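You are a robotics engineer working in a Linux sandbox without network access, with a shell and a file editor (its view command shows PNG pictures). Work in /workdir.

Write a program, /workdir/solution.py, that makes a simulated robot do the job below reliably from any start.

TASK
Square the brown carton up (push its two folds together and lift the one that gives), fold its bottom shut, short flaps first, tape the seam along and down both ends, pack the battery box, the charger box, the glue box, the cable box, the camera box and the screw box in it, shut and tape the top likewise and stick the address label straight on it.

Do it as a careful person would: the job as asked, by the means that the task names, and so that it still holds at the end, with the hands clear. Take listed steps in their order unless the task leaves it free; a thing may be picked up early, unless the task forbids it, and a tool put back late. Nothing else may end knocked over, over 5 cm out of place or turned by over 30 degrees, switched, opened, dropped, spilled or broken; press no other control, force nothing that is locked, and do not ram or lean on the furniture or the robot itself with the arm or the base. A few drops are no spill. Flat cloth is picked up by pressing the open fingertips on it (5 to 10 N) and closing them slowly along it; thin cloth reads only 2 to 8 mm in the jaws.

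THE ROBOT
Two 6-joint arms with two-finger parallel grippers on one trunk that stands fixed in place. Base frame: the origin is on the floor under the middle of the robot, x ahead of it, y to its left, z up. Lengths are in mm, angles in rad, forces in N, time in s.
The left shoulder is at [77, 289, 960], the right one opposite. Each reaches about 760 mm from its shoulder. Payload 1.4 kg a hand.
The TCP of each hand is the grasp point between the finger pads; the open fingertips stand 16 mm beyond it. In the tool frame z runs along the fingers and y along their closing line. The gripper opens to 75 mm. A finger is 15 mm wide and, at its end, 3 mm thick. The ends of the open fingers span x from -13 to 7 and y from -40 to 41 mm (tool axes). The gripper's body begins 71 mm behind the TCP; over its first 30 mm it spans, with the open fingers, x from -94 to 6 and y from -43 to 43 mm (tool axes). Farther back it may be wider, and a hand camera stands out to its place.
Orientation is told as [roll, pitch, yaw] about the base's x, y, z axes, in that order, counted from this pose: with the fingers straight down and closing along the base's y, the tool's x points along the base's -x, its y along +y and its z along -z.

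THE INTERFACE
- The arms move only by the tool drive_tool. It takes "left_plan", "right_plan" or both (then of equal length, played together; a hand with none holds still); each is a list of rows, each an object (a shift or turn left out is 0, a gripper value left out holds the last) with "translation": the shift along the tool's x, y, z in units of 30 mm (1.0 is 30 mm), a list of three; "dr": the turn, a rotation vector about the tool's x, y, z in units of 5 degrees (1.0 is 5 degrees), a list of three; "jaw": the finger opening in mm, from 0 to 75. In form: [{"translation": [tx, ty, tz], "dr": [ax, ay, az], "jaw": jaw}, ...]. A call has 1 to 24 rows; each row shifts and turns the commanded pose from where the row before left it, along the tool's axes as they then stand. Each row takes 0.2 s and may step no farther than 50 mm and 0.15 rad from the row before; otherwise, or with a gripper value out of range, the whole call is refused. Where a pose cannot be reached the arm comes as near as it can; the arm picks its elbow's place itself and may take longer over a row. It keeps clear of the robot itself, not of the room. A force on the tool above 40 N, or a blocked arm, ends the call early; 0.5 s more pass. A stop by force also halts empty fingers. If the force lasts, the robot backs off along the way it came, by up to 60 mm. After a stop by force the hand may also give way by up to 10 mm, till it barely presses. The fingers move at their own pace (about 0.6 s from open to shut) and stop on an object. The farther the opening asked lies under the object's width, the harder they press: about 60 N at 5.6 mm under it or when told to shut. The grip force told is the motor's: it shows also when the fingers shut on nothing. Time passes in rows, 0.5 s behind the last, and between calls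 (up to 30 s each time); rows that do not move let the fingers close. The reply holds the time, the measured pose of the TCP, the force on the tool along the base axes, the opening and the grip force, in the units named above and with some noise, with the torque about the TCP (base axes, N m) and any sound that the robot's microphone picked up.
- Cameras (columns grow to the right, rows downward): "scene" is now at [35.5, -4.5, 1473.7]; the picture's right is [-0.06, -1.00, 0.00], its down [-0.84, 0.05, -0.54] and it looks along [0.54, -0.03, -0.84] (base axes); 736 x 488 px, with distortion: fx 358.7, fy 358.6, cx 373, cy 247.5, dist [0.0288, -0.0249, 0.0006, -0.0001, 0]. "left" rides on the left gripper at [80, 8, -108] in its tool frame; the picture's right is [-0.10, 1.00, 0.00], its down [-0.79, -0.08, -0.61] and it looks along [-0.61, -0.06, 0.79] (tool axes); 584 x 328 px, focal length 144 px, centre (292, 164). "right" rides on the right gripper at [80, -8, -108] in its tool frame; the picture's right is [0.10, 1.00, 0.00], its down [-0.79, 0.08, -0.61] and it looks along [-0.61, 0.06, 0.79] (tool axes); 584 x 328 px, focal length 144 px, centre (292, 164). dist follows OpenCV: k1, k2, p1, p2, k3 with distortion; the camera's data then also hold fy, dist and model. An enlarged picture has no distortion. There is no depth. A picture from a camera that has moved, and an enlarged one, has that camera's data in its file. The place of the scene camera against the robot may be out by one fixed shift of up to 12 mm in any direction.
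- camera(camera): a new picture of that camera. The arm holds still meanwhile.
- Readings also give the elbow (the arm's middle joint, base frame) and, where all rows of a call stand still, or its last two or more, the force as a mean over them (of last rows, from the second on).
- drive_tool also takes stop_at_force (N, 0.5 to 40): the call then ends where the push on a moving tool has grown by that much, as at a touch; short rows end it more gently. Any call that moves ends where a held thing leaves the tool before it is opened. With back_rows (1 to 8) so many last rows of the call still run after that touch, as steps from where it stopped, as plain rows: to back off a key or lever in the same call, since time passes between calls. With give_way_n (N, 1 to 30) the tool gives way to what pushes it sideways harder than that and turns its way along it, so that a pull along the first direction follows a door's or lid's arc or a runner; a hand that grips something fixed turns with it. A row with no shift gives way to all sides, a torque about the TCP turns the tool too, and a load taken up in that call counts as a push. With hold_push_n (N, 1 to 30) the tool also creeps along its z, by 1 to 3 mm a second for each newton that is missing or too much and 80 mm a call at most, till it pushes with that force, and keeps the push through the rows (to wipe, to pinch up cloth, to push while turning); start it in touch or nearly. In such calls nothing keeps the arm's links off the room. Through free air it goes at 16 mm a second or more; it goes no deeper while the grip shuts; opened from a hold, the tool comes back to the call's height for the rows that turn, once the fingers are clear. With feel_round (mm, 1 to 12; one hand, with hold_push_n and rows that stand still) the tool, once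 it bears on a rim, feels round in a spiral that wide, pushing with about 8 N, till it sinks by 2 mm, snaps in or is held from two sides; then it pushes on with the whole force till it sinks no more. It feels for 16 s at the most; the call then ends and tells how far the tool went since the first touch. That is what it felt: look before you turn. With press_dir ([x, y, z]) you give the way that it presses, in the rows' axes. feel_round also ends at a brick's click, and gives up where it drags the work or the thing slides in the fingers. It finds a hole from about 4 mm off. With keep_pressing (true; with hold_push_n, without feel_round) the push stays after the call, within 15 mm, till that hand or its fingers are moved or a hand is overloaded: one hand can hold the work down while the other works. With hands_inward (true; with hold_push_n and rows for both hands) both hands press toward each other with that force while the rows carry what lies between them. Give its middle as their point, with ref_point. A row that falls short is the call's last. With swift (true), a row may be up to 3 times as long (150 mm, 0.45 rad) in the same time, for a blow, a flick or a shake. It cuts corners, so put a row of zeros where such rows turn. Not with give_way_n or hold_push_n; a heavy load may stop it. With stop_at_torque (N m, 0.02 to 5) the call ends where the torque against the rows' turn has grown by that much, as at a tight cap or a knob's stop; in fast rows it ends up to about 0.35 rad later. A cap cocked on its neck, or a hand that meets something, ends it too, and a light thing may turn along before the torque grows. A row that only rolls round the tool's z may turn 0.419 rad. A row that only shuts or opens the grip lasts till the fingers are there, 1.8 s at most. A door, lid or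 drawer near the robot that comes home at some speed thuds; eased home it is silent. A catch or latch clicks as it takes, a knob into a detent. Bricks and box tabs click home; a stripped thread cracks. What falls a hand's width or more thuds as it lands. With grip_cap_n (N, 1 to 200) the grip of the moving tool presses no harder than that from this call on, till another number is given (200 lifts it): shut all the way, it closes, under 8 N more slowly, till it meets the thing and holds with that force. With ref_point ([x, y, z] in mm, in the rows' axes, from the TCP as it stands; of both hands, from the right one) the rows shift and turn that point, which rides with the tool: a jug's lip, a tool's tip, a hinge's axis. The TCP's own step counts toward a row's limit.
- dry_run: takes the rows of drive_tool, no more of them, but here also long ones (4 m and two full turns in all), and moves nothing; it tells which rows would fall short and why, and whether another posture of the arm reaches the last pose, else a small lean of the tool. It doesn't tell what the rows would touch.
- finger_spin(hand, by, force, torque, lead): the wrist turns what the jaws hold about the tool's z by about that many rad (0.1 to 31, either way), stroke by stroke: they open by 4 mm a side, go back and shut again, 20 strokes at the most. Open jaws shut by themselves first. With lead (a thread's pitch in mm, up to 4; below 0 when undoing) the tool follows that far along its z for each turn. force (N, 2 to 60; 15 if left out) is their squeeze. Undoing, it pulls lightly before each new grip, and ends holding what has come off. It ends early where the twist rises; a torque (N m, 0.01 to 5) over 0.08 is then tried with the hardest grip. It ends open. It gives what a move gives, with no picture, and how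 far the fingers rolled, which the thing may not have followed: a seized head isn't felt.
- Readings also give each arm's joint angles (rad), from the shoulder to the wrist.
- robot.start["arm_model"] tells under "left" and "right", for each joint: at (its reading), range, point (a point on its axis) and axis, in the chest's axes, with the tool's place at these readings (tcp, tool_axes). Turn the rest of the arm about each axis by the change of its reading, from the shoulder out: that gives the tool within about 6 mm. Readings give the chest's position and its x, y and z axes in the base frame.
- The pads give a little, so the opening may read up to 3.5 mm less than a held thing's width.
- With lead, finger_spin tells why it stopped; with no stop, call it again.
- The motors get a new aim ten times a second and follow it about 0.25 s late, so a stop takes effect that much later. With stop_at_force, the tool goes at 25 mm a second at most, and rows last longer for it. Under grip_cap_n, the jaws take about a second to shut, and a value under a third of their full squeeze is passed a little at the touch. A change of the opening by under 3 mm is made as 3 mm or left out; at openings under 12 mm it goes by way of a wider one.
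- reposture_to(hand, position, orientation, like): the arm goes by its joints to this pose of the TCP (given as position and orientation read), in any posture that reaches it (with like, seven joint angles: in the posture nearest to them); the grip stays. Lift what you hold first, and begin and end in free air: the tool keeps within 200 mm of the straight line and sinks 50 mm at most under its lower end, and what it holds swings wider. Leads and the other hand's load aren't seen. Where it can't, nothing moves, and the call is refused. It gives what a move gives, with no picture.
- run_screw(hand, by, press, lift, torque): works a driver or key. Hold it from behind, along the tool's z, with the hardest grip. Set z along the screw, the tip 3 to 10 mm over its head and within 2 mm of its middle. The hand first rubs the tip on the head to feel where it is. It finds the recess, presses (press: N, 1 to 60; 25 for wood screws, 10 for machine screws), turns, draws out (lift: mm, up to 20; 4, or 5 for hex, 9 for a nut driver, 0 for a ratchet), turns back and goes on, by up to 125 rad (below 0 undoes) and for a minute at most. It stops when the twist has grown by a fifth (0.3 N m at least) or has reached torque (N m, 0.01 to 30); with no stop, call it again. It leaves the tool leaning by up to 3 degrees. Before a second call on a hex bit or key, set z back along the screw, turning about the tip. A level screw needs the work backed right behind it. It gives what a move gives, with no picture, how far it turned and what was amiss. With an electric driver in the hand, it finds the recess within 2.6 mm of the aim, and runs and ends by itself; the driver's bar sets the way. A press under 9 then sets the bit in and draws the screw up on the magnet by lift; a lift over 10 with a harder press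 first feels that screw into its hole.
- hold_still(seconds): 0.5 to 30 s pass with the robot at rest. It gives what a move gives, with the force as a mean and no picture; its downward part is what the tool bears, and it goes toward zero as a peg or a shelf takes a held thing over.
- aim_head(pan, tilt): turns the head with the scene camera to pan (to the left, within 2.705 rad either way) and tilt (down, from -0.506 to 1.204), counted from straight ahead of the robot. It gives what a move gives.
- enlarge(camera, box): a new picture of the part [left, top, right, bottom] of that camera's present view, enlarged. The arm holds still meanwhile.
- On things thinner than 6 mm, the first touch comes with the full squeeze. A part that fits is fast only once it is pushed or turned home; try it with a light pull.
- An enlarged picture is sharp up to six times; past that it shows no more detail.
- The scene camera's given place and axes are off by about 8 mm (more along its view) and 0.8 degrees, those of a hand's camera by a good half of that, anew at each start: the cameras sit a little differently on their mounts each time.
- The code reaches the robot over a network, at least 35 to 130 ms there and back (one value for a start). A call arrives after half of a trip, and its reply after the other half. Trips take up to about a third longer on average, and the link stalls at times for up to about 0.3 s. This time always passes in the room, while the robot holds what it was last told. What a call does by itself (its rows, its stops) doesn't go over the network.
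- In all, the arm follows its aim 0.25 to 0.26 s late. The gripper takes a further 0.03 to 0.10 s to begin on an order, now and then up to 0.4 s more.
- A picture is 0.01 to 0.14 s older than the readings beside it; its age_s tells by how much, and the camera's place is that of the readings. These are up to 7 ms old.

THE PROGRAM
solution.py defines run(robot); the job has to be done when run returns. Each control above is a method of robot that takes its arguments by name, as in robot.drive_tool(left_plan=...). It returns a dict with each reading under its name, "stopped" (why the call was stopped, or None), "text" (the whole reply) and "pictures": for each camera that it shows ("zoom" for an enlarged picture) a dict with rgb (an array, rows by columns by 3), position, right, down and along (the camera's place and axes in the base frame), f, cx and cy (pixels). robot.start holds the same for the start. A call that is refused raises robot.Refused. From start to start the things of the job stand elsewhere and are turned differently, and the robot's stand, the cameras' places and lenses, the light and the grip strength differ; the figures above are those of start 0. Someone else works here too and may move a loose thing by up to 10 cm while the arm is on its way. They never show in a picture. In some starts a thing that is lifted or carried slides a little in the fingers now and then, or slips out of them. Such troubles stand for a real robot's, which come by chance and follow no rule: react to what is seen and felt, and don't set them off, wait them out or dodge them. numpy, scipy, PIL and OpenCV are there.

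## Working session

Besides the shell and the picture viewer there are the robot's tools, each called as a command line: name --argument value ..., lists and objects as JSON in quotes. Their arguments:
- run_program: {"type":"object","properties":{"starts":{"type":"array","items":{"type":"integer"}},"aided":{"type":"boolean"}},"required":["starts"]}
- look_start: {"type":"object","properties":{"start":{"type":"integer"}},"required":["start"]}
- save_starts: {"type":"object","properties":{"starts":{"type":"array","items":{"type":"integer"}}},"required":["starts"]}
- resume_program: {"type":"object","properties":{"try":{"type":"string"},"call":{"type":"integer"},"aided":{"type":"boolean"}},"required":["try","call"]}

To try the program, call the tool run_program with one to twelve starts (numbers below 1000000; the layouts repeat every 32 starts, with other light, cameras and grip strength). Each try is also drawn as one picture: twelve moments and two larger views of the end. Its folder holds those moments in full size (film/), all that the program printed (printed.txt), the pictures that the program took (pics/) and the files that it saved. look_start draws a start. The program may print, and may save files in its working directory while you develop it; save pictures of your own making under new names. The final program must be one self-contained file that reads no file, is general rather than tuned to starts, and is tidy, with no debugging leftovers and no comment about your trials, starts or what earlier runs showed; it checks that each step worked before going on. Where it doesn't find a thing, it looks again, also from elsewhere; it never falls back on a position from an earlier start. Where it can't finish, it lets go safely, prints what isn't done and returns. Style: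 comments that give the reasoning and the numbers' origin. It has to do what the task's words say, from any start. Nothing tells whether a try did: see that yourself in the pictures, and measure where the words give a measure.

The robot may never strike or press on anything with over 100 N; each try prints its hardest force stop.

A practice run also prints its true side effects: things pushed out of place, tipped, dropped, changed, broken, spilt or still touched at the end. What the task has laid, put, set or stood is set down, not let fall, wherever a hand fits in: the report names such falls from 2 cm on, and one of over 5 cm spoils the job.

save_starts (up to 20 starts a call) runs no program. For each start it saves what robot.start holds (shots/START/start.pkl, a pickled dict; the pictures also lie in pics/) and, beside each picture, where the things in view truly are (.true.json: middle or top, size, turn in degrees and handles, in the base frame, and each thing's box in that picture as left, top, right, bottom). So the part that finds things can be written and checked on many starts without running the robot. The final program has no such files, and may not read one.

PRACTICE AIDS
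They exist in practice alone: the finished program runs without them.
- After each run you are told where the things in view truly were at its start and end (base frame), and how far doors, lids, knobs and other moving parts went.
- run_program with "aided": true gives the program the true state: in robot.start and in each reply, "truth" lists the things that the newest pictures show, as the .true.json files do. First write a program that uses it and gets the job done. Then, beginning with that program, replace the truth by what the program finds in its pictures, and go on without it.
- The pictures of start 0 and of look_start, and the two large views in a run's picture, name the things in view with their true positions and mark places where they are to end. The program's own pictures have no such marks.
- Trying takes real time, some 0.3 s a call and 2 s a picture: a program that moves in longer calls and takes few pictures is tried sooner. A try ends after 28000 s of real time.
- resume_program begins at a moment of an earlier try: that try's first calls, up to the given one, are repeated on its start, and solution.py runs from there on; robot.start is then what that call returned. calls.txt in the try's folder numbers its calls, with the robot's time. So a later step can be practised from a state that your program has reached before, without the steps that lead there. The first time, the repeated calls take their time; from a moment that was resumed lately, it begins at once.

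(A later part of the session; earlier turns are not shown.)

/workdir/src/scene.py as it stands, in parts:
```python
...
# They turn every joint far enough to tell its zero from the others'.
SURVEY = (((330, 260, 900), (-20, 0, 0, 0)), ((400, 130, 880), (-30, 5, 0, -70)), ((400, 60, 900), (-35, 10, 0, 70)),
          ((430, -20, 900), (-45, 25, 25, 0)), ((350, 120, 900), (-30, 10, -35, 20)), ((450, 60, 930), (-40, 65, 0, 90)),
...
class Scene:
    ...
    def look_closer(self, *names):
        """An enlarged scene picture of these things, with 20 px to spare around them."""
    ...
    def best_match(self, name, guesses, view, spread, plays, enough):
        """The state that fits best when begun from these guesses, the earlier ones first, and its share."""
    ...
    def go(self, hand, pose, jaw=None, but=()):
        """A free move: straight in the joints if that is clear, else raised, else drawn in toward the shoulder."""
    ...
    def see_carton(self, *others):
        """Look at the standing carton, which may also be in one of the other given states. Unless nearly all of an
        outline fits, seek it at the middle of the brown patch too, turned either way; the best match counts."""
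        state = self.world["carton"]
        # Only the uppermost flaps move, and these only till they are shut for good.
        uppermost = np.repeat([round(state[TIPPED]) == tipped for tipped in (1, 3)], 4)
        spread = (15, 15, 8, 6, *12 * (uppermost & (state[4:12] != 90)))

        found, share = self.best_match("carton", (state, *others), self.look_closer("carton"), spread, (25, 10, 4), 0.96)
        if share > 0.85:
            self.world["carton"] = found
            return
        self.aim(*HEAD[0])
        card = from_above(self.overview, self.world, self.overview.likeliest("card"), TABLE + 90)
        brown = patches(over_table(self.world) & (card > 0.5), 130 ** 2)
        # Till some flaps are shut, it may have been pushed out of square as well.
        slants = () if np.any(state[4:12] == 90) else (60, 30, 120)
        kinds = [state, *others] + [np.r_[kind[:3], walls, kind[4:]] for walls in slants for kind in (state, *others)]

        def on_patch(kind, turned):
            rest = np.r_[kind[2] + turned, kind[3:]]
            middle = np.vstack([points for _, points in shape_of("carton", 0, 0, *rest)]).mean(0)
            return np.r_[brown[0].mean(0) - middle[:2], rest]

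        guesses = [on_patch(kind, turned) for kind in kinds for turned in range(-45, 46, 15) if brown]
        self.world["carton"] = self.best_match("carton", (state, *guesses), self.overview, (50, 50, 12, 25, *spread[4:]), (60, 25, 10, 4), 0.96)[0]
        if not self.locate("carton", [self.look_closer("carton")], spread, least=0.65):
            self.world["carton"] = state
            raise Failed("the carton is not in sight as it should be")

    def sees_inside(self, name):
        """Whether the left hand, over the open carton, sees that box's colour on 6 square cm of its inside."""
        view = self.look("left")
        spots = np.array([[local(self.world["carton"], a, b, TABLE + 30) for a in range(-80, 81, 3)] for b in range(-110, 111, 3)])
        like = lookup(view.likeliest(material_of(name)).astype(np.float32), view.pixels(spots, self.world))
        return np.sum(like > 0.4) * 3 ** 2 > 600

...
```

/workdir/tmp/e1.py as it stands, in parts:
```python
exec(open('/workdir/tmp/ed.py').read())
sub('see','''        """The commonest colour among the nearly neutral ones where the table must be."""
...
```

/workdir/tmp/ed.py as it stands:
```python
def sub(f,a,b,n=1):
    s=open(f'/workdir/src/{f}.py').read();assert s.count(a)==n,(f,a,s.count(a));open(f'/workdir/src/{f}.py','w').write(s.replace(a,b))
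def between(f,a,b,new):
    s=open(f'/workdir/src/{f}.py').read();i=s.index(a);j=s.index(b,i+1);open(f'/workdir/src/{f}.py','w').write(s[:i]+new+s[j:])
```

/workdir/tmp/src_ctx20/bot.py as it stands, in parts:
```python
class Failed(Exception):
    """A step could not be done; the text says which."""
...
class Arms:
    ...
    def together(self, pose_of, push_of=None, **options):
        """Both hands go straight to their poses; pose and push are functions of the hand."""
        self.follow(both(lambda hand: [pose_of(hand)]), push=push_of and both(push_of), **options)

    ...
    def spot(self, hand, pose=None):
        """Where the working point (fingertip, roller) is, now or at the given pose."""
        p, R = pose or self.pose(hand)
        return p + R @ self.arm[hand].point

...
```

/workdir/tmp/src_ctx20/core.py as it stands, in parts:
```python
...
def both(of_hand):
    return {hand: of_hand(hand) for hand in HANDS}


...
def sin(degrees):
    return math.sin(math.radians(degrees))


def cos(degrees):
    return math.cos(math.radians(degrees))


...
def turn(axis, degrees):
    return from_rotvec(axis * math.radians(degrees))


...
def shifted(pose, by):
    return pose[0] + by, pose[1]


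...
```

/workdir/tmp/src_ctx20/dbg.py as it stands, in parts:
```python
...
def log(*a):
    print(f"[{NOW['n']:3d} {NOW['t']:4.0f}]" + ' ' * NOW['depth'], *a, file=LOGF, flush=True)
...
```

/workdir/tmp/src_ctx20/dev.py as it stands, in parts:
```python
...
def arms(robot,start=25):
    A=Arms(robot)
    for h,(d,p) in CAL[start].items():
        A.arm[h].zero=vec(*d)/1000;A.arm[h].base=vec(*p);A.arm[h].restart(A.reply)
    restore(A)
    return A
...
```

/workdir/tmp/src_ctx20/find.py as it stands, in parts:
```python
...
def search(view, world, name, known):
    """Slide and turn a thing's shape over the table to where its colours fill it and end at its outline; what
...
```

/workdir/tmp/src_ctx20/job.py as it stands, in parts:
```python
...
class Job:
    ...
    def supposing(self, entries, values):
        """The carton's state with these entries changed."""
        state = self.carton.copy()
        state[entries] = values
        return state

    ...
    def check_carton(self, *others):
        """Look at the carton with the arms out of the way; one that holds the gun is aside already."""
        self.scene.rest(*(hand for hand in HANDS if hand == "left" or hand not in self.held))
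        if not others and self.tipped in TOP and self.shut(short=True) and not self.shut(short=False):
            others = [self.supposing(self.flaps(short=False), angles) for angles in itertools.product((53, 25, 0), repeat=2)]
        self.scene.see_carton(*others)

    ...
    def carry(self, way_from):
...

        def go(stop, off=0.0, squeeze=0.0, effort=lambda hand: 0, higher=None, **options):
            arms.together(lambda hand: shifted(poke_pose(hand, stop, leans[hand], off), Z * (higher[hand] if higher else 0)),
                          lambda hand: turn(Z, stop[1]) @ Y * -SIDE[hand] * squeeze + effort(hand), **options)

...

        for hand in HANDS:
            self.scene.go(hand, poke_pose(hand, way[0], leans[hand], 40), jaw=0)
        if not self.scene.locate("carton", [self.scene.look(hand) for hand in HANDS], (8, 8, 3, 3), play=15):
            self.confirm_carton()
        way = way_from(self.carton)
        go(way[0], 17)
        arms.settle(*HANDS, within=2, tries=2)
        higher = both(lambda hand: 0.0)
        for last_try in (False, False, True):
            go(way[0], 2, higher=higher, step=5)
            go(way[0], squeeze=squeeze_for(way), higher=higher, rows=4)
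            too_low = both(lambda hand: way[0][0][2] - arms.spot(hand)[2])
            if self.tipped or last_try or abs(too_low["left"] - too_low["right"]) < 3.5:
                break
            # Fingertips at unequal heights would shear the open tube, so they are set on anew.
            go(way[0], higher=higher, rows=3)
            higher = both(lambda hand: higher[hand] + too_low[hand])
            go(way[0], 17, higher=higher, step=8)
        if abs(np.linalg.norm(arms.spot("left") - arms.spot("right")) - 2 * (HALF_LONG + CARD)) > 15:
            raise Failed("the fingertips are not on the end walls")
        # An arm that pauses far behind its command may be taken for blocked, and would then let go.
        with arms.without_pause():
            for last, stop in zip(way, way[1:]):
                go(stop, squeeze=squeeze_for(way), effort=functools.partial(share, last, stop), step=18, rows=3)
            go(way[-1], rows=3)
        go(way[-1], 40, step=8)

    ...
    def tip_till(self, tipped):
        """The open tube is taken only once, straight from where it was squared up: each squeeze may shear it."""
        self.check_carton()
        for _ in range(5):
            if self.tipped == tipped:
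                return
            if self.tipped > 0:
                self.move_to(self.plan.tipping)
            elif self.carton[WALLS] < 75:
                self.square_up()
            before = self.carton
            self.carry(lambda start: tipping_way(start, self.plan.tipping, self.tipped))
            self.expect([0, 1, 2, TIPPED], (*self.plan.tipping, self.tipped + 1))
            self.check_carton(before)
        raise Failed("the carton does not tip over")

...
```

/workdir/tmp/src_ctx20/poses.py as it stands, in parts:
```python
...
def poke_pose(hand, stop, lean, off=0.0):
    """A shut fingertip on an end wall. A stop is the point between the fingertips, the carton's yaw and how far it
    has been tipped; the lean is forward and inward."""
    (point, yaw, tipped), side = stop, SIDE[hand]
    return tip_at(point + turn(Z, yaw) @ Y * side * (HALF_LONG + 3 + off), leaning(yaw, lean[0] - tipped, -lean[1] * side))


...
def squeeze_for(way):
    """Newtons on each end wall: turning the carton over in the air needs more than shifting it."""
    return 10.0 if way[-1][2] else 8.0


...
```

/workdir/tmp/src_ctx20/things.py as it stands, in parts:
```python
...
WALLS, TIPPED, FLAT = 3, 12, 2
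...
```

```bash
cd /workdir && cat > tmp/e2.py <<'E'
exec(open('/workdir/tmp/ed.py').read())
sub('scene','''SURVEY = (((330, 260, 900), (-20, 0, 0, 0)), ((400, 130, 880), (-30, 5, 0, -70)), ((400, 60, 900), (-35, 10, 0, 70)),''',
'''SURVEY = (((400, 130, 880), (-30, 5, 0, -70)), ((330, 260, 900), (-20, 0, 0, 0)), ((400, 60, 900), (-35, 10, 0, 70)),''')
between('scene','''        guesses = [on_patch(kind, turned)''','''    def sees_inside''','''        # From afar the carton's outline is much the same whichever side is up, so a closer look decides that.
        guesses = [state, *others] + [on_patch(kind, turned) for kind in kinds for turned in range(-45, 46, 15) if brown]
        matches = [self.best_match("carton", [guess for guess in guesses if guess[TIPPED] == tipped], self.overview,
                                   (50, 50, 12, 25, *spread[4:]), (60, 25, 10, 4), 0.96)[0] for tipped in dict.fromkeys(kind[TIPPED] for kind in kinds)]
        self.world["carton"] = matches[0]
        found, share = self.best_match("carton", matches, self.look_closer("carton"), spread, (25, 10, 4), 0.96)
        self.world["carton"] = found if share > 0.65 else state
        if share <= 0.65:
            raise Failed("the carton is not in sight as it should be")

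''')
sub('job','''            self.check_carton(before)
        raise Failed("the carton does not tip over")''','''            # It may have stayed as it was, or, once one end is shut, have swung on by another quarter.
            self.check_carton(before, *[self.supposing(TIPPED, (self.tipped + 1) % 4)] * (self.tipped > 1))
        raise Failed("the carton does not tip over")''')
sub('job','''        def go(stop, off=0.0, squeeze=0.0, effort=lambda hand: 0, higher=None, **options):
            arms.together(lambda hand: shifted(poke_pose(hand, stop, leans[hand], off), Z * (higher[hand] if higher else 0)),
''','''        def go(stop, off=0.0, squeeze=0.0, effort=lambda hand: 0, lead=both(lambda hand: 0), **options):
            arms.together(lambda hand: shifted(poke_pose(hand, stop, leans[hand], off), lead[hand]),
''')
between('job','''        higher = both(lambda hand: 0.0)''','''        if abs(np.linalg.norm(arms.spot("left")''','''        lead, K = both(lambda hand: 0), turn(Z, way[0][1])
        for last_try in (False, False, True):
            go(way[0], 2, lead=lead, step=5)
            go(way[0], squeeze=squeeze_for(way), lead=lead, rows=4)
            miss = both(lambda hand: K @ (K.T @ (way[0][0] - arms.spot(hand)) * (1, 0, 1)))
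            # Fingertips at unequal heights would shear the open tube; off its centre of mass, the carton would swing
            # round between them. Then they are set on anew.
            shears = not self.tipped and abs((miss["left"] - miss["right"])[2]) > 3.5
            swings = way[-1][2] and np.linalg.norm(miss["left"] + miss["right"]) / 2 > 5
            if last_try or not (shears or swings):
                break
            go(way[0], lead=lead, rows=3)
            lead = both(lambda hand: lead[hand] + miss[hand])
            go(way[0], 17, lead=lead, step=8)
''')
E
cat tmp/ed.py; python3 tmp/e2.py; sed -n 399,505p runs/119_start1042/log.txt | cut -c1-170 | grep -v 'FIT \(battery\|charger\|glue\|cable\|camera\|screw\)' | tail -62; grep PLAN runs/119_start1042/log.txt
```

```text
def sub(f,a,b,n=1):
    s=open(f'/workdir/src/{f}.py').read();assert s.count(a)==n,(f,a,s.count(a));open(f'/workdir/src/{f}.py','w').write(s.replace(a,b))
def between(f,a,b,new):
    s=open(f'/workdir/src/{f}.py').read();i=s.index(a);j=s.index(b,i+1);open(f'/workdir/src/{f}.py','w').write(s[:i]+new+s[j:])
[343  622]   m1 r:[ 192 -766  780] lag[ 2 -1  1] P[0 0 0] w45 
[344  623]   m1 r:[ 196 -765  780] lag[-2 -1  1] P[0 0 0] w45 
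[345  624]   m4 r:[ 196 -764  753] lag[-3 -2  0] P[0 0 0] w45 
[346  625]   m1 r:[ 194 -766  753] lag[0 0 0] P[0 0 0] w45 
[347  627]   m1 r:[ 195 -766  753] lag[-1  0  0] P[0 0 0] w22 
[348  627]   m1 r:[ 195 -766  753] lag[-1  0  0] P[0 0 0] w22 
[349  629]   m5 r:[ 194 -765  806] lag[-1 -1  2] P[0 0 0] w22 
[350  629]  FIT carton 0.93 [350] [ 423.1 -105.8   40.    91.1   90.    52.6   90.    51.3    0.     0.     0.     0.     1. ] | true 
[350  629]  FIT carton 0.93 [350] [ 423.1 -105.8   40.    91.1   90.    52.6   90.    51.3    0.     0.     0.     0.     1. ] | true 
[350  629]  FIT carton 0.77 [350] [ 422.9 -105.5   39.9   91.    90.    52.7   90.    26.1    0.     0.     0.     0.     1. ] | true 
[350  629]  FIT carton 0.70 [350] [ 422.9 -105.6   39.9   91.    90.    52.6   90.    -2.7    0.     0.     0.     0.     1. ] | true 
[350  629]  FIT carton 0.87 [350] [ 423.1 -105.9   40.    91.2   90.    31.2   90.    51.4    0.     0.     0.     0.     1. ] | true 
[350  629]  FIT carton 0.72 [350] [ 422.8 -105.6   40.    91.    90.    31.1   90.    26.2    0.     0.     0.     0.     1. ] | true 
[350  629]  FIT carton 0.66 [350] [ 422.8 -105.6   39.9   91.    90.    31.1   90.    -2.5    0.     0.     0.     0.     1. ] | true 
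[350  629]  FIT carton 0.70 [350] [ 423.4 -105.9   40.    91.2   90.     0.1   90.    51.5    0.     0.     0.     0.     1. ] | true 
[350  629]  FIT carton 0.56 [350] [ 423.2 -105.5   39.9   91.    90.     0.1   90.    26.     0.     0.     0.     0.     1. ] | true 
[350  629]  FIT carton 0.50 [350] [ 423.2 -105.5   39.9   91.    90.     0.1   90.    -2.7    0.     0.     0.     0.     1. ] | true 
[350  629]  > lay_tape
[351  635]   m24 r:[ 526 -658  922] lag[104 330 156] P[0 0 0] w22 
[352  641]   m24 r:[ 634 -342 1071] lag[-4 14  7] P[0 0 0] w22 
[353  641]   m1 r:[ 633 -329 1078] lag[-3  1  0] P[0 0 0] w22 
[353  641]   > shut_long_flaps [ 423.1 -105.8   40. ]
[354  647]    m24 l:[455  56 999] lag[ -60 -127    7] P[0 0 0] w75 
[355  648]    m4 l:[ 394  -72 1009] lag[ 1  1 -3] P[0 0 0] w75 
[356  648]    FIT carton 0.89 [356] [ 423.2 -105.7   39.9   91.1   90.    52.6   90.    51.3    0.     0.     0.     0.     1. ] | true 
[357  649]    m1 l:[ 395  -73 1006] lag[-1  2  0] P[0 0 0] w75 
[358  651]    m4 l:[394 -70 973] lag[ 0 -1  2] P[0 0 0] w68 
[359  652]    m2 l:[394 -68 958] lag[ 1 -3  5] P[ 0  0 -5] w58 
[360  653]    m3 l:[393 -66 937] lag[ 1 -5 12] P[ 0  0 -9] w48 
[361  654]    m3 l:[392 -66 924] lag[ 2 -6  7] P[  0   0 -18] w42 
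[362  655]    m2 l:[392 -66 924] lag[ 2 -5  0] P[  0   0 -18] w42 LEAD79/0.10 
[363  656]    m2 l:[392 -66 924] lag[ 2 -5  0] P[  0   0 -18] w42 LEAD78/0.10 
[364  657]   m4 r:[ 614 -305 1040] lag[-3  0  3] P[0 0 0] w22 
[364  657]   > see_gun_in_hand
[366  657]    FIT slip 0.74 [365, 366] [ 0.3 -0.2 -4.6 -0.  -1.   1.2] | true None
[367  659]   m2 r:[ 515 -226  874] lag[-2  0  1] P[0 0 0] w22 
[368  660]   m4 r:[ 502 -211  875] lag[ 3 -1  0] P[-4  4  0] w22 
[369  662]   m5 r:[ 507 -208  907] lag[-1  0  2] P[-4  4  0] w22  rip
[370  663]   m2 r:[ 509 -208  917] lag[-2  0  3] P[-1  2  0] w22 
[371  663]   m1 r:[ 508 -208  923] lag[-2  0  2] P[-1  2  0] w22 
[372  664]   m1 r:[ 509 -207  928] lag[-2 -1  2] P[-1  2  0] w22 
[373  665]   m1 r:[ 503 -203  936] lag[ 3 -5 -1] P[-1  2  0] w22 
[374  666]   m1 r:[ 500 -199  941] lag[ 7 -9 -1] P[-1  2  0] w22 
[375  667]   m3 r:[ 509 -209  918] lag[-13  16  22] P[ 0  0 -6] w22  rip
[376  669]   m9 r:[ 510 -204  893] lag[-41  43  25] P[-1  1 -6] w22  rip
[377  672]   m8 r:[ 507 -194  878] lag[-69  67  15] P[-1  1 -6] w22  rip
[378  673]   m4 l:[394 -69 959] lag[ 0 -2  5] P[0 0 0] w42 
[379  676]   m9 l:[456 -40 962] lag[-2  0 -2] P[0 0 0] w0 
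[380  677]   m6 l:[454 -35 924] lag[ 1 -6  2] P[  0   0 -18] w0 
[381  678]   m2 l:[454 -35 925] lag[ 0 -6 -1] P[  0   0 -18] w0 
[382  679]   m2 l:[454 -35 925] lag[ 0 -6  0] P[  0   0 -18] w0 
[383  682]   m10 r:[ 420 -136  846] lag[-7 33 32] P[-1  1 -6] w22 
[384  685]   m11 r:[ 394 -127  802] lag[ 5 57 44] P[-1  1 -6] w22 
[385  689]   m19 r:[ 395 -108  790] lag[-9 67 12] P[-1  1 -6] w22  snap
[386  693]   m17 r:[350 -17 756] lag[17  0 34] P[-1  1 -6] w22  thud
[387  695]   m8 r:[357  -1 748] lag[ 4 -9  8] P[-1  1 -4] w22  thud, thud
[390  698]   m4 r:[362 -48 748] lag[0 0 0] P[0 0 0] w22 
[390  698]   EXC lay_tape Failed("a move was cut short (row 4 (row 4: the arm would meet the robot's body; short by 10.0 mm and 0.017 rad))")
[390  698]  EXC tape Failed("a move was cut short (row 4 (row 4: the arm would meet the robot's body; short by 10.0 mm and 0.017 rad))")
[390  698] > back_off
[391  700]  m3 l:[457 -29 920] lag[0 0 0] P[0 0 0] w0 r:[362 -48 749] lag[ 0  0 -1] P[0 0 0] w22 
[392  701]  m4 l:[461   2 943] lag[2 0 2] P[0 0 0] w0 
[ 85  155] PLAN [355. -50.   0.] [ 420. -105.   41.] [355. -50.   0.] [ 470. -280.   -8.] table [ 198. -997.  818.  335.] board [ 643.5 -322.   -17. ]
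```

View /workdir/runs/119_start1042/film.png

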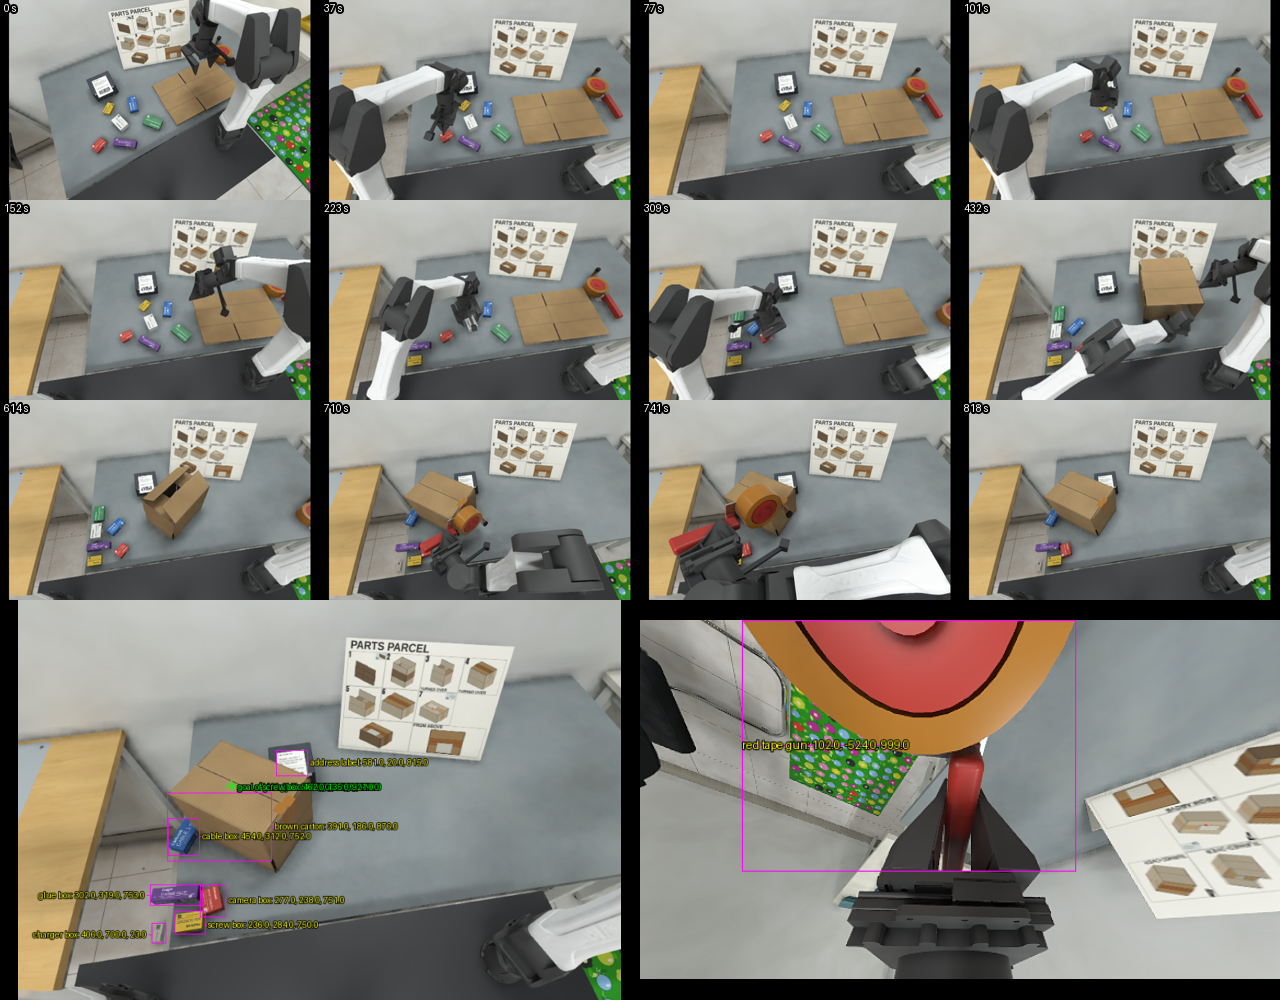

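```bash
cd /workdir && grep -n 'ROLLER\|^TOP\|^MIDDLE' src/things.py src/room.py | head; cat > tmp/edge.py <<'E'
import glob,re,sys,math
import numpy as np
for f in sorted(glob.glob('runs/*_start*/log.txt')):
    if int(f[5:8])<int(sys.argv[1]): continue
    L=open(f).read().split('\n')
    for j,l in enumerate(L):
        if '> shut_long_flaps' in l:
            x,y,yaw=map(float,re.findall(r'\[([^\]]*)\]',l)[1].split()); c,s=math.cos(math.radians(yaw)),math.sin(math.radians(yaw))
            k=next((k for k in range(j,min(j+25,len(L))) if 'FIT slip' in L[k]),None)
            if k is None: continue
            out=[]
            for m in L[k+2:k+16]:
                r=re.search(r' r:\[([^\]]*)\].*P\[([^\]]*)\]',m)
                if not r: break
                p=list(map(int,r[1].split())); P=list(map(int,r[2].split()))
                out.append(f"{'*' if P[2]<-3 else ''}{-(p[0]-x)*s+(p[1]-y)*c:.0f}/{p[2]-(930 if L[k+2].count(' 8') and int(re.search(r' r:\[([^\]]*)\]',L[k+2])[1].split()[2])>850 else 845)}")
            print(f[5:-8].replace('_start',' ').ljust(9),*out)
E
python3 tmp/edge.py 111
```

```text
src/things.py:12:MIDDLE = TABLE + vec(HALF_WIDE + CARD, HALF_HIGH + FLAP - 1, HALF_WIDE + CARD, HALF_HIGH + 1.5)
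src/things.py:14:TOP = {tipped: MIDDLE[tipped] + HALF_HIGH + 3 for tipped in (1, 3)}
src/things.py:22:ROLL, ROLL_RADIUS, HUB_RADIUS, ROLLER, HANDLE_Y = vec(36.5, 10, 0), 53.5, 37.0, vec(142.5, -49, 0), -17.0
111 1     -136/-55 -135/-24 -140/-11 -139/-9 -137/-2 -132/5 -119/9 *-120/7 *-70/7 *-24/7
111 1     -138/-53 -138/-23 -141/-13 -140/-7 -138/0 -135/6 -120/11 *-120/8 *-76/8 *-30/9
111 12    -135/-56 -136/-26 -139/-15 -138/-10 -137/-5 -128/6 -116/10 *-116/5 *-73/5 *-28/5
111 12    -149/-55 -137/-52 -138/-18 -140/-10 -135/0 -132/5 -124/8 *-121/6 *-70/6 *-27/6
111 46    -151/-55 -130/-51 -130/-20 -132/-10 -132/-3 -126/4 -118/8 *-115/7 *-61/6 *-16/5
111 46    -148/-53 -131/-52 -131/-18 -133/-6 -129/3 -125/7 -121/10 -116/14 *-111/8 *-57/8 *-11/7
111 5     -132/-55 -133/-24 -135/-14 -136/-8 -136/-3 -127/6 -123/10 -119/13 *-115/8 *-64/8 *-20/9
111 5     -150/-51 -133/-51 -133/-18 -136/-8 -135/-2 -129/5 -124/11 -113/13 *-109/9 *-57/9 *-13/10
111 50    -132/-54 -132/-22 -135/-12 -134/-8 -132/-1 -125/6 -117/11 *-115/7 *-67/7 *-22/7
111 50    -149/-54 -133/-50 -132/-20 -135/-10 -134/-2 -127/5 -120/10 *-116/7 *-71/9 *-24/8
111 6     -149/-58 -149/-56 -131/-54 -132/-22 -133/-11 -134/-6 -126/2 -118/7 *-119/5 *-61/5 *-21/5
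111 6     -148/-54 -131/-50 -130/-21 -132/-12 -133/-6 -130/0 -122/7 -113/10 *-113/7 *-64/7 *-21/7
111 8     -149/-56 -134/-54 -136/-21 -138/-9 -136/-4 -130/4 -120/8 *-118/6 *-73/5 *-30/5
111 8     -151/-53 -136/-51 -136/-22 -139/-11 -137/-5 -131/3 -117/9 *-117/6 *-70/6 *-29/6
111 9     -151/-55 -129/-54 -131/-20 -133/-8 -126/1 -121/5 -113/6 *-109/4 *-63/3 *-17/3
111 9     -149/-54 -132/-52 -133/-13 -134/-5 -127/3 -122/7 *-109/6 *-64/5 *-18/5
112 1024  -132/-53 -132/-22 -134/-11 -129/-1 -122/5 *-114/3 *-73/4 *-26/5
112 1024  -150/-54 -132/-53 -131/-21 -134/-11 -133/-4 -127/3 -119/8 *-115/7 *-70/6 *-26/6
112 1025  -134/-55 -133/-25 -136/-15 -135/-9 -135/-4 -131/4 -125/9 -116/11 *-118/7 *-72/8 *-25/8
112 1025  -147/-54 -136/-50 -137/-21 -138/-11 -139/-6 -135/4 -130/8 -116/11 *-116/9 *-67/9 *-26/9
112 1026  -131/-54 -131/-25 -134/-15 -134/-9 -133/-3 -126/5 -116/10 *-117/7 *-67/7 *-22/7
112 1026  -150/-55 -134/-53 -135/-20 -137/-11 -136/-3 -128/5 -123/9 *-118/8 *-69/7 *-24/7
112 1027  -150/-57 -137/-53 -137/-24 -139/-14 -139/-7 -137/-2 -131/5 -122/10 *-121/7 *-74/7 *-31/7
112 1027  -148/-53 -137/-50 -137/-20 -140/-11 -137/-1 -130/6 -116/9 *-117/7 *-73/7 *-31/7
112 1035  -136/-55 -135/-26 -138/-16 -138/-11 -136/-1 -133/2 -123/9 *-120/5 *-68/6 *-24/5
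112 1035  -138/-51 -138/-21 -141/-11 -140/-5 -134/3 -128/8 -119/10 *-119/7 *-71/7 *-26/7
112 1037  -151/-56 -130/-54 -131/-17 -133/-8 -133/-1 -127/5 -121/11 *-112/8 *-61/8 *-18/8
112 1037  -133/-53 -133/-20 -135/-12 -135/-6 -135/-2 -128/7 -125/10 -118/13 *-118/9 *-67/9 *-21/9
119 1028  -150/-56 -130/-54 -130/-22 -132/-12 -132/-9 -132/-1 -127/5 -117/11 *-115/8 *-66/8 *-20/8
119 1028  -149/-55 -129/-53 -130/-19 -132/-8 -132/-4 -127/5 -123/10 -116/13 *-113/8 *-62/8 *-19/8
119 1029  -132/-55 -132/-26 -135/-14 -134/-8 -133/-2 -127/4 -117/10 *-115/5 *-64/5 *-18/5
119 1030  -149/-55 -136/-55 -137/-24 -140/-11 -139/-5 -134/2 -123/9 *-115/6 *-67/5 *-24/5
119 1031  -134/-55 -133/-24 -135/-15 -136/-9 -129/-1 -120/6 *-118/4 *-71/4 *-27/4
119 1031  -146/-58 -144/-55 -156/-53 -152/-52 -133/-50 -134/-19 -137/-9 -131/0 -126/4 -118/7 *-119/5 *-72/5 *-30/5
119 1042  -131/-55 -132/-23 -134/-13 -133/-7 -133/-2 -126/6 -121/11 *-134/-12 *-131/-37 *-121/-52
119 1044  -148/-56 -129/-52 -129/-22 -131/-11 -131/-7 -129/-1 -124/6 -112/11 *-111/9 *-64/8 *-19/8
119 1044  -149/-55 -131/-52 -131/-19 -134/-7 -134/-3 -127/6 -112/12 *-110/10 *-68/9 *-21/9
119 1047  -135/-54 -135/-25 -138/-17 -137/-10 -135/-3 -130/3 -122/7 *-121/5 *-70/6 *-25/6
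119 1047  -134/-54 -135/-22 -138/-14 -137/-9 -136/-2 -130/4 -125/9 *-118/7 *-69/7 *-23/8
```

```bash
cd /workdir && sed -n 505,512p runs/119_start1042/log.txt | cut -c1-170; sed -n 590,612p runs/119_start1042/log.txt | cut -c1-170; sed -n 40,50p runs/119_start1042/log.txt | cut -c1-170;  grep ' gun \[' runs/119_start1042/log.txt; grep -n -A12 'def gap_to_stand' src/room.py; grep -n 'off_the_stand' src/*.py
```

```text
[392  701]  m4 l:[461   2 943] lag[2 0 2] P[0 0 0] w0 
[393  703]  m7 r:[346 -28 817] lag[ 1 -1  1] P[0 0 0] w22 
[393  703] > tape
[394  708]  m22 l:[152 542 985] lag[ 0  0 -1] P[0 0 0] w0 
[395  708]  FIT carton 0.04 [395] [ 438.7 -128.7   37.7   92.8   90.    89.2   90.    89.     0.     0.     0.     0.     1. ] | true 
[395  708]  FIT carton 0.06 [395] [ 451.1 -118.3   34.    87.5   90.    56.7   90.    53.     0.     0.     0.     0.     1. ] | true 
[395  708]  FIT carton 0.06 [395] [ 452.1 -124.6   34.9   89.4   90.    49.8   90.    25.     0.     0.     0.     0.     1. ] | true 
[395  708]  FIT carton 0.08 [395] [ 443.4 -124.1   37.5   89.1   90.    56.6   90.    -6.3    0.     0.     0.     0.     1. ] | true 
[427  757]  m3 l:[154 542 987] lag[0 0 0] P[0 0 0] w0 r:[ 284   48 1090] lag[-1  0  0] P[0 0 0] w22 
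[428  758]  m1 l:[154 542 987] lag[0 0 0] P[0 0 0] w0 
[429  760]  m7 r:[ 269   69 1159] lag[-1 -2  0] P[0 0 0] w22 
[429  760] ===== put the tape gun back
[429  760] > return_gun
[429  760]  > put right [ 253.5 -760.   -10.4]
[432  765]   m24 r:[ 270    8 1204] lag[0 0 0] P[0 0 0] w22 
[432  765]   EXC put Failed("a move was cut short (row 5 (row 5: the arm would meet the robot's body; short by 15.0 mm and 0.0 rad))")
[432  765]  EXC return_gun Failed("a move was cut short (row 5 (row 5: the arm would meet the robot's body; short by 15.0 mm and 0.0 rad))")
[432  765] > back_off
[433  766]  m3 l:[154 542 987] lag[0 0 0] P[0 0 0] w0 r:[ 269    8 1204] lag[0 0 0] P[0 0 0] w22 
[434  767]  m1 l:[154 542 987] lag[0 0 0] P[0 0 0] w0 
[435  768]  m1 r:[ 269    8 1204] lag[0 0 0] P[0 0 0] w22 
[435  768] > return_gun
[435  768]  > put right [ 253.5 -760.   -10.4]
[438  773]   m24 r:[ 267    4 1199] lag[0 0 0] P[0 0 0] w22 
[438  773]   EXC put Failed("a move was cut short (row 1 (row 1: the arm would meet the robot's body; short by 6.0 mm and 0.0 rad))")
[438  773]  EXC return_gun Failed("a move was cut short (row 1 (row 1: the arm would meet the robot's body; short by 6.0 mm and 0.0 rad))")
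[438  773] > back_off
[439  774]  m3 l:[154 542 987] lag[0 0 0] P[0 0 0] w0 r:[ 265    5 1196] lag[ 1 -2  3] P[0 0 0] w22 
[440  775]  m1 l:[154 542 987] lag[0 0 0] P[0 0 0] w0 
[441  776]  m1 r:[ 265    5 1197] lag[ 1 -2  3] P[0 0 0] w22 
[441  776] > return_gun
[ 34   61]  m11 r:[ 349 -200  900] lag[1 0 0] P[0 0 0] w0 
[ 36   65]  m17 r:[ 450 -141  926] lag[0 1 4] P[0 0 0] w0 
[ 38   70]  m22 r:[ 280 -200  900] lag[0 0 0] P[0 0 0] w0 
[ 40   73]  m10 r:[ 399 -159  898] lag[ 1 -1  2] P[0 0 0] w0 
[ 42   77]  m14 r:[ 152 -541  982] lag[ 0 -1  2] P[0 0 0] w0 
[ 42   77]  FIT 0.77 cpu 1.0 {'right': array([ -0.6,   0.1,   0.5,  -2.2,  -2.2,  -0.9,  -8.2, -34.1,   0.5]), 'right camera': array([-2.2,  1.2,  9.6, -0.2,  0.5,  0.3])
[ 42   77]  FIT 0.81 cpu 3.2 {'scene': array([-7.4, -4.3, -3.2, -0.3, -1.7,  0.7]), 'left': array([-0.2,  0.8, -0.4,  0.2,  1.2, -2.1, -1.4, -1. ,  1.4]), 'right': array(
[ 42   77]  FIT gun 0.05 [7] [ 460.2 -712.     0.4] | true None
[ 42   77]  EXC look_round Failed('the tape gun or the label is not where it was first seen')
[ 42   77] > back_off
[ 43   82]  m3 l:[149 546 986] lag[-2  0 -1] P[0 0 0] w0 r:[ 154 -548  979] lag[ 1 -1  1] P[0 0 0] w0 
[ 85  155] gun [ 440.4 -679.8   -1.5] None
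64:def gap_to_stand(hand, pose):
65-    return gap(np.vstack([carried_along(OUTLINE, pose), link_balls(hand, pose) + (0, 0, 0, 3)]), STAND)
66-
67-
68-def gap_between(balls, others):
69-    return (np.linalg.norm(balls[:, None, :3] - others[:, :3], axis=2) - balls[:, 3:] - others[:, 3]).min()
70-
71-
72-def footprint(place, ahead, left):
73-    """Balls just over the table that fill these two ranges, ahead of and left of a place."""
74-    spans = [np.linspace(low + 10, high - 10, int((high - low) / 22) + 1) for low, high in (ahead, left)]
75-    points = np.array([(a, b, TABLE + 12) for a in spans[0] for b in spans[1]])
76-    return np.column_stack([points @ turn(Z, place[2]).T + vec(*place[:2], 0), np.full(len(points), 10.0)])
src/bot.py:38:        self.longest_lead, self.off_the_stand = 78.0, 0.0
src/bot.py:173:                    self.arm[hand].off_the_stand = 8.0
src/scene.py:205:        return min(slack(q) / 0.1, (gap_to_stand(hand, pose_for(hand, q)) - arm.off_the_stand) / 10,
```

```bash
cd /workdir && sed -n 1,208p src/bot.py
```

```text
class Failed(Exception):
    """A step could not be done; the text says which."""


def blend(a, b, t):
    return a[0] + (b[0] - a[0]) * t, a[1] @ from_rotvec(rotvec(a[1].T @ b[1]) * t)


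def apart(a, b):
    """Distance (mm) and angle (degrees) between two poses."""
    return float(np.linalg.norm(a[0] - b[0])), math.degrees(np.linalg.norm(rotvec(a[1].T @ b[1])))


# Each joint is a spring (N m per rad) with dry friction (the lag in rad at which it starts to move).
STIFFNESS = vec(80, 80, 80, 10, 10, 10)
EMPTY = np.zeros((0, 4))
TRIM_LIMIT = vec(20, 30, 30, 60, 60, 60) / 1000


def stiction(q):
    """The shoulder's friction grows with the load, that is with how far out the wrist is."""
    out = UPPER * math.sin(q[1]) + FORE * math.sin(q[1] + q[2] - FORE_BEND)
    return vec(4.5, 3.5 + 0.029 * abs(out), 9, 10, 9, 8) / 1000


class Arm:
    """One arm's wanted pose, and the command that makes the soft joints arrive there."""

    def __init__(self, hand, reply):
        self.hand = hand
        self.push = np.zeros(3)
        self.load = (0.0, np.zeros(3))
        self.point, self.carried = TIP, EMPTY
        self.zero, self.base = np.zeros(6), np.zeros(3)
        # Both grow more careful when the robot objects.
        self.longest_lead, self.off_the_stand = 78.0, 0.0
        self.restart(reply)

    def place(self, q):
        """Where the tool truly is at these joint readings."""
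        p, R = pose_for(self.hand, q + self.zero)
        return p + self.base, R

    def joints(self, p, R):
        """The joint readings at which the tool truly has this pose."""
        q = joints_for(self.hand, p - self.base, R)
        return None if q is None else q - self.zero

    def calibrate(self, error):
        self.zero, self.base = np.radians(error[:6]), error[6:].copy()
        self.goal = self.place(self.q)

    def restart(self, reply):
        self.sent = read_pose(reply, self.hand)
        self.q = read_joints(reply, self.hand)
        self.goal = self.place(self.q)
        self.drag, self.trim, self.push = np.zeros(6), np.zeros((2, 6)), np.zeros(3)

    def lever(self, q, point):
        """Joint torques per newton along x, y and z at this point of the tool frame."""
        J = jacobian(self.hand, q)
        return J[:3].T + np.cross(J[3:].T, pose_for(self.hand, q)[1] @ point / 1000)

    def bend(self, q, push):
        """How far each joint's spring is wound up by the load and by a push at the working point. The robot takes an
        arm for blocked that stays 0.25 rad or 100 mm behind its command, so the push is kept a good way below that."""
        wound = self.lever(q, self.load[1])[:, 2] * self.load[0] / STIFFNESS if self.load[0] else np.zeros(6)
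        if np.any(push):
            pushing = self.lever(q, self.point) @ push / STIFFNESS
            wound += pushing / max(1, np.abs(pushing).max() / 0.18, apart(pose_for(self.hand, q), pose_for(self.hand, q + pushing))[0] / self.longest_lead)
        return wound

    def lead(self):
        """How far each joint's command runs ahead for friction; trim corrects it for either way."""
        return self.drag * stiction(self.q) + (self.trim[0] * (1 - self.drag) + self.trim[1] * (1 + self.drag)) / 2

    def command(self, pose, push):
        q = self.joints(*pose)
        if q is None:
            raise Failed(f"the {self.hand} hand cannot reach {np.round(pose[0])}")
        self.drag = np.clip(self.drag + (q - self.q) / 0.003, -1, 1)
        self.goal, self.q, self.push = pose, q, push
        # The robot refuses a command that comes too near its stand; the push is then made weaker.
        for share in (1, 0.8, 0.6, 0.4):
            command = pose_for(self.hand, np.clip(q + self.lead() + self.bend(q, share * push), LOW + 0.004, HIGH - 0.004))
            if not np.any(push) or gap_to_stand(self.hand, command) > 2:
                break
        return command


class Arms:
    """Both arms, driven through absolute poses (position, orientation matrix) in the base frame."""

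    def __init__(self, robot):
        self.robot = robot
        self.reply = robot.start
        self.arm = {h: Arm(h, robot.start) for h in HANDS}
        self.waiting = None

    def start_afresh(self):
        """The rows count from the commanded pose, which a stop leaves only roughly known. A move by the joints to
        where the hand is (a little off, if that is too near the robot's stand) makes it known again."""
        for hand, arm in self.arm.items():
            p, R = read_pose(self.reply, hand)
            for away in (0, 15, 40):
                with contextlib.suppress(self.robot.Refused):
                    self.reply = self.robot.reposture_to(hand=hand, position=(p + away * unit(X + Z)).tolist(),
                                                         orientation=self.reply[hand + "_orientation"], like=self.reply[hand + "_joint angles"])
                    p = p + away * unit(X + Z)
                    break
            arm.restart(self.reply)
            arm.sent = p, R

    def pose(self, hand):
        return self.arm[hand].place(read_joints(self.reply, hand))

    def goal(self, hand):
        return self.arm[hand].goal

    def width(self, hand):
        return float(self.reply[hand + "_width"])

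    def lag(self, hand):
        """How far the working point is short of its goal."""
        return self.spot(hand, self.goal(hand)) - self.spot(hand)

    def play(self, paths, jaw=None, push=None, **options):
        """One pose a row for each hand, while the push (N) ramps to the given one."""
        count = len(next(iter(paths.values())))
        ramps = {h: (self.arm[h].push, np.array((push or {}).get(h, self.arm[h].push), float)) for h in paths}
        commands = self.waiting or [{h: self.arm[h].sent for h in paths}]
        for i in range(count):
            a = commands[-1]
            b = {h: self.arm[h].command(paths[h][i], f0 + (f1 - f0) * (i + 1) / count) for h, (f0, f1) in ramps.items()}
            # A row may be 50 mm and 8.6 degrees at most.
            n = max(1, *(math.ceil(max(d / 48, t / 8.4)) for d, t in (apart(a[h], b[h]) for h in paths)))
            commands += [{h: blend(a[h], b[h], (k + 1) / n) for h in paths} for k in range(n)]
        if not self.waiting:
            self.send_all(commands, jaw or {}, options)

    @contextlib.contextmanager
    def without_pause(self):
        """The moves of both hands that are made within are sent together."""
        commands = self.waiting = [both(lambda hand: self.arm[hand].sent)]
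        try:
            yield
        finally:
            self.waiting = None
        self.send_all(commands, {}, {})

    def send_all(self, commands, jaw, options):
        for first in range(0, len(commands) - 1, 24):
            self.send(commands[first:first + 25], jaw, options)

    def send(self, commands, jaw, options):
        """One call, from the first of these commands through the others."""
        plans = {}
        for hand in commands[0]:
            steps = [compose(inverse(a[hand]), b[hand]) for a, b in zip(commands, commands[1:])]
            plans[hand + "_plan"] = [{"translation": (p / 30).tolist(), "dr": (np.degrees(rotvec(R)) / 5).tolist()} for p, R in steps]
            if hand in jaw:
                plans[hand + "_plan"][0]["jaw"] = float(jaw[hand])
            self.arm[hand].sent = commands[-1][hand]
        self.reply = self.robot.drive_tool(**plans, **options)
        trouble = self.reply["stopped"] or " ".join(str(value) for key, value in self.reply.items() if "out of reach" in key)
        if trouble:
            for hand in commands[0]:
                if "blocked" in trouble and hand in trouble:
                    self.arm[hand].longest_lead -= 5
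                if "robot's body" in trouble:
                    self.arm[hand].off_the_stand = 8.0
            self.start_afresh()
            raise Failed(f"a move was cut short ({trouble})")

    def follow(self, ways, step=30.0, swing=7.0, rows=1, **options):
        """Go straight from pose to pose, at most step mm and swing degrees a row; hands keep in step."""
        paths = {h: [] for h in ways}
        last = {h: self.goal(h) for h in ways}
        for i in range(len(next(iter(ways.values())))):
            n = max(rows, *(math.ceil(max(d / step, t / swing) - 1e-6) for d, t in (apart(last[h], w[i]) for h, w in ways.items())))
            for h, w in ways.items():
                paths[h] += [blend(last[h], w[i], (k + 1) / n) for k in range(n)]
                last[h] = w[i]
        self.play(paths, **options)

    def line(self, hand, pose, jaw=None, push=None, **options):
        self.follow({hand: [pose]}, jaw=None if jaw is None else {hand: jaw},
                    push=None if push is None else {hand: push}, **options)

    def together(self, pose_of, push_of=None, **options):
        """Both hands go straight to their poses; pose and push are functions of the hand."""
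        self.follow(both(lambda hand: [pose_of(hand)]), push=push_of and both(push_of), **options)

    def shift(self, hand, by, **options):
        self.line(hand, shifted(self.goal(hand), by), **options)

    def arc(self, hand, stops, pace=1.0):
        """The poses, a row apart, as the joints turn evenly from one of these joint readings to the next."""
        path = []
        for a, b in zip(stops, stops[1:]):
            for n in itertools.count(max(1, int(np.abs(b - a).max() / 0.15))):
                leg = [self.arm[hand].place(a + (b - a) * k / n) for k in range(n + 1)]
                if all(d < 38 * pace and t < 7.2 * pace for d, t in map(apart, leg, leg[1:])):
                    break
            path += leg[1:]
        return path
```

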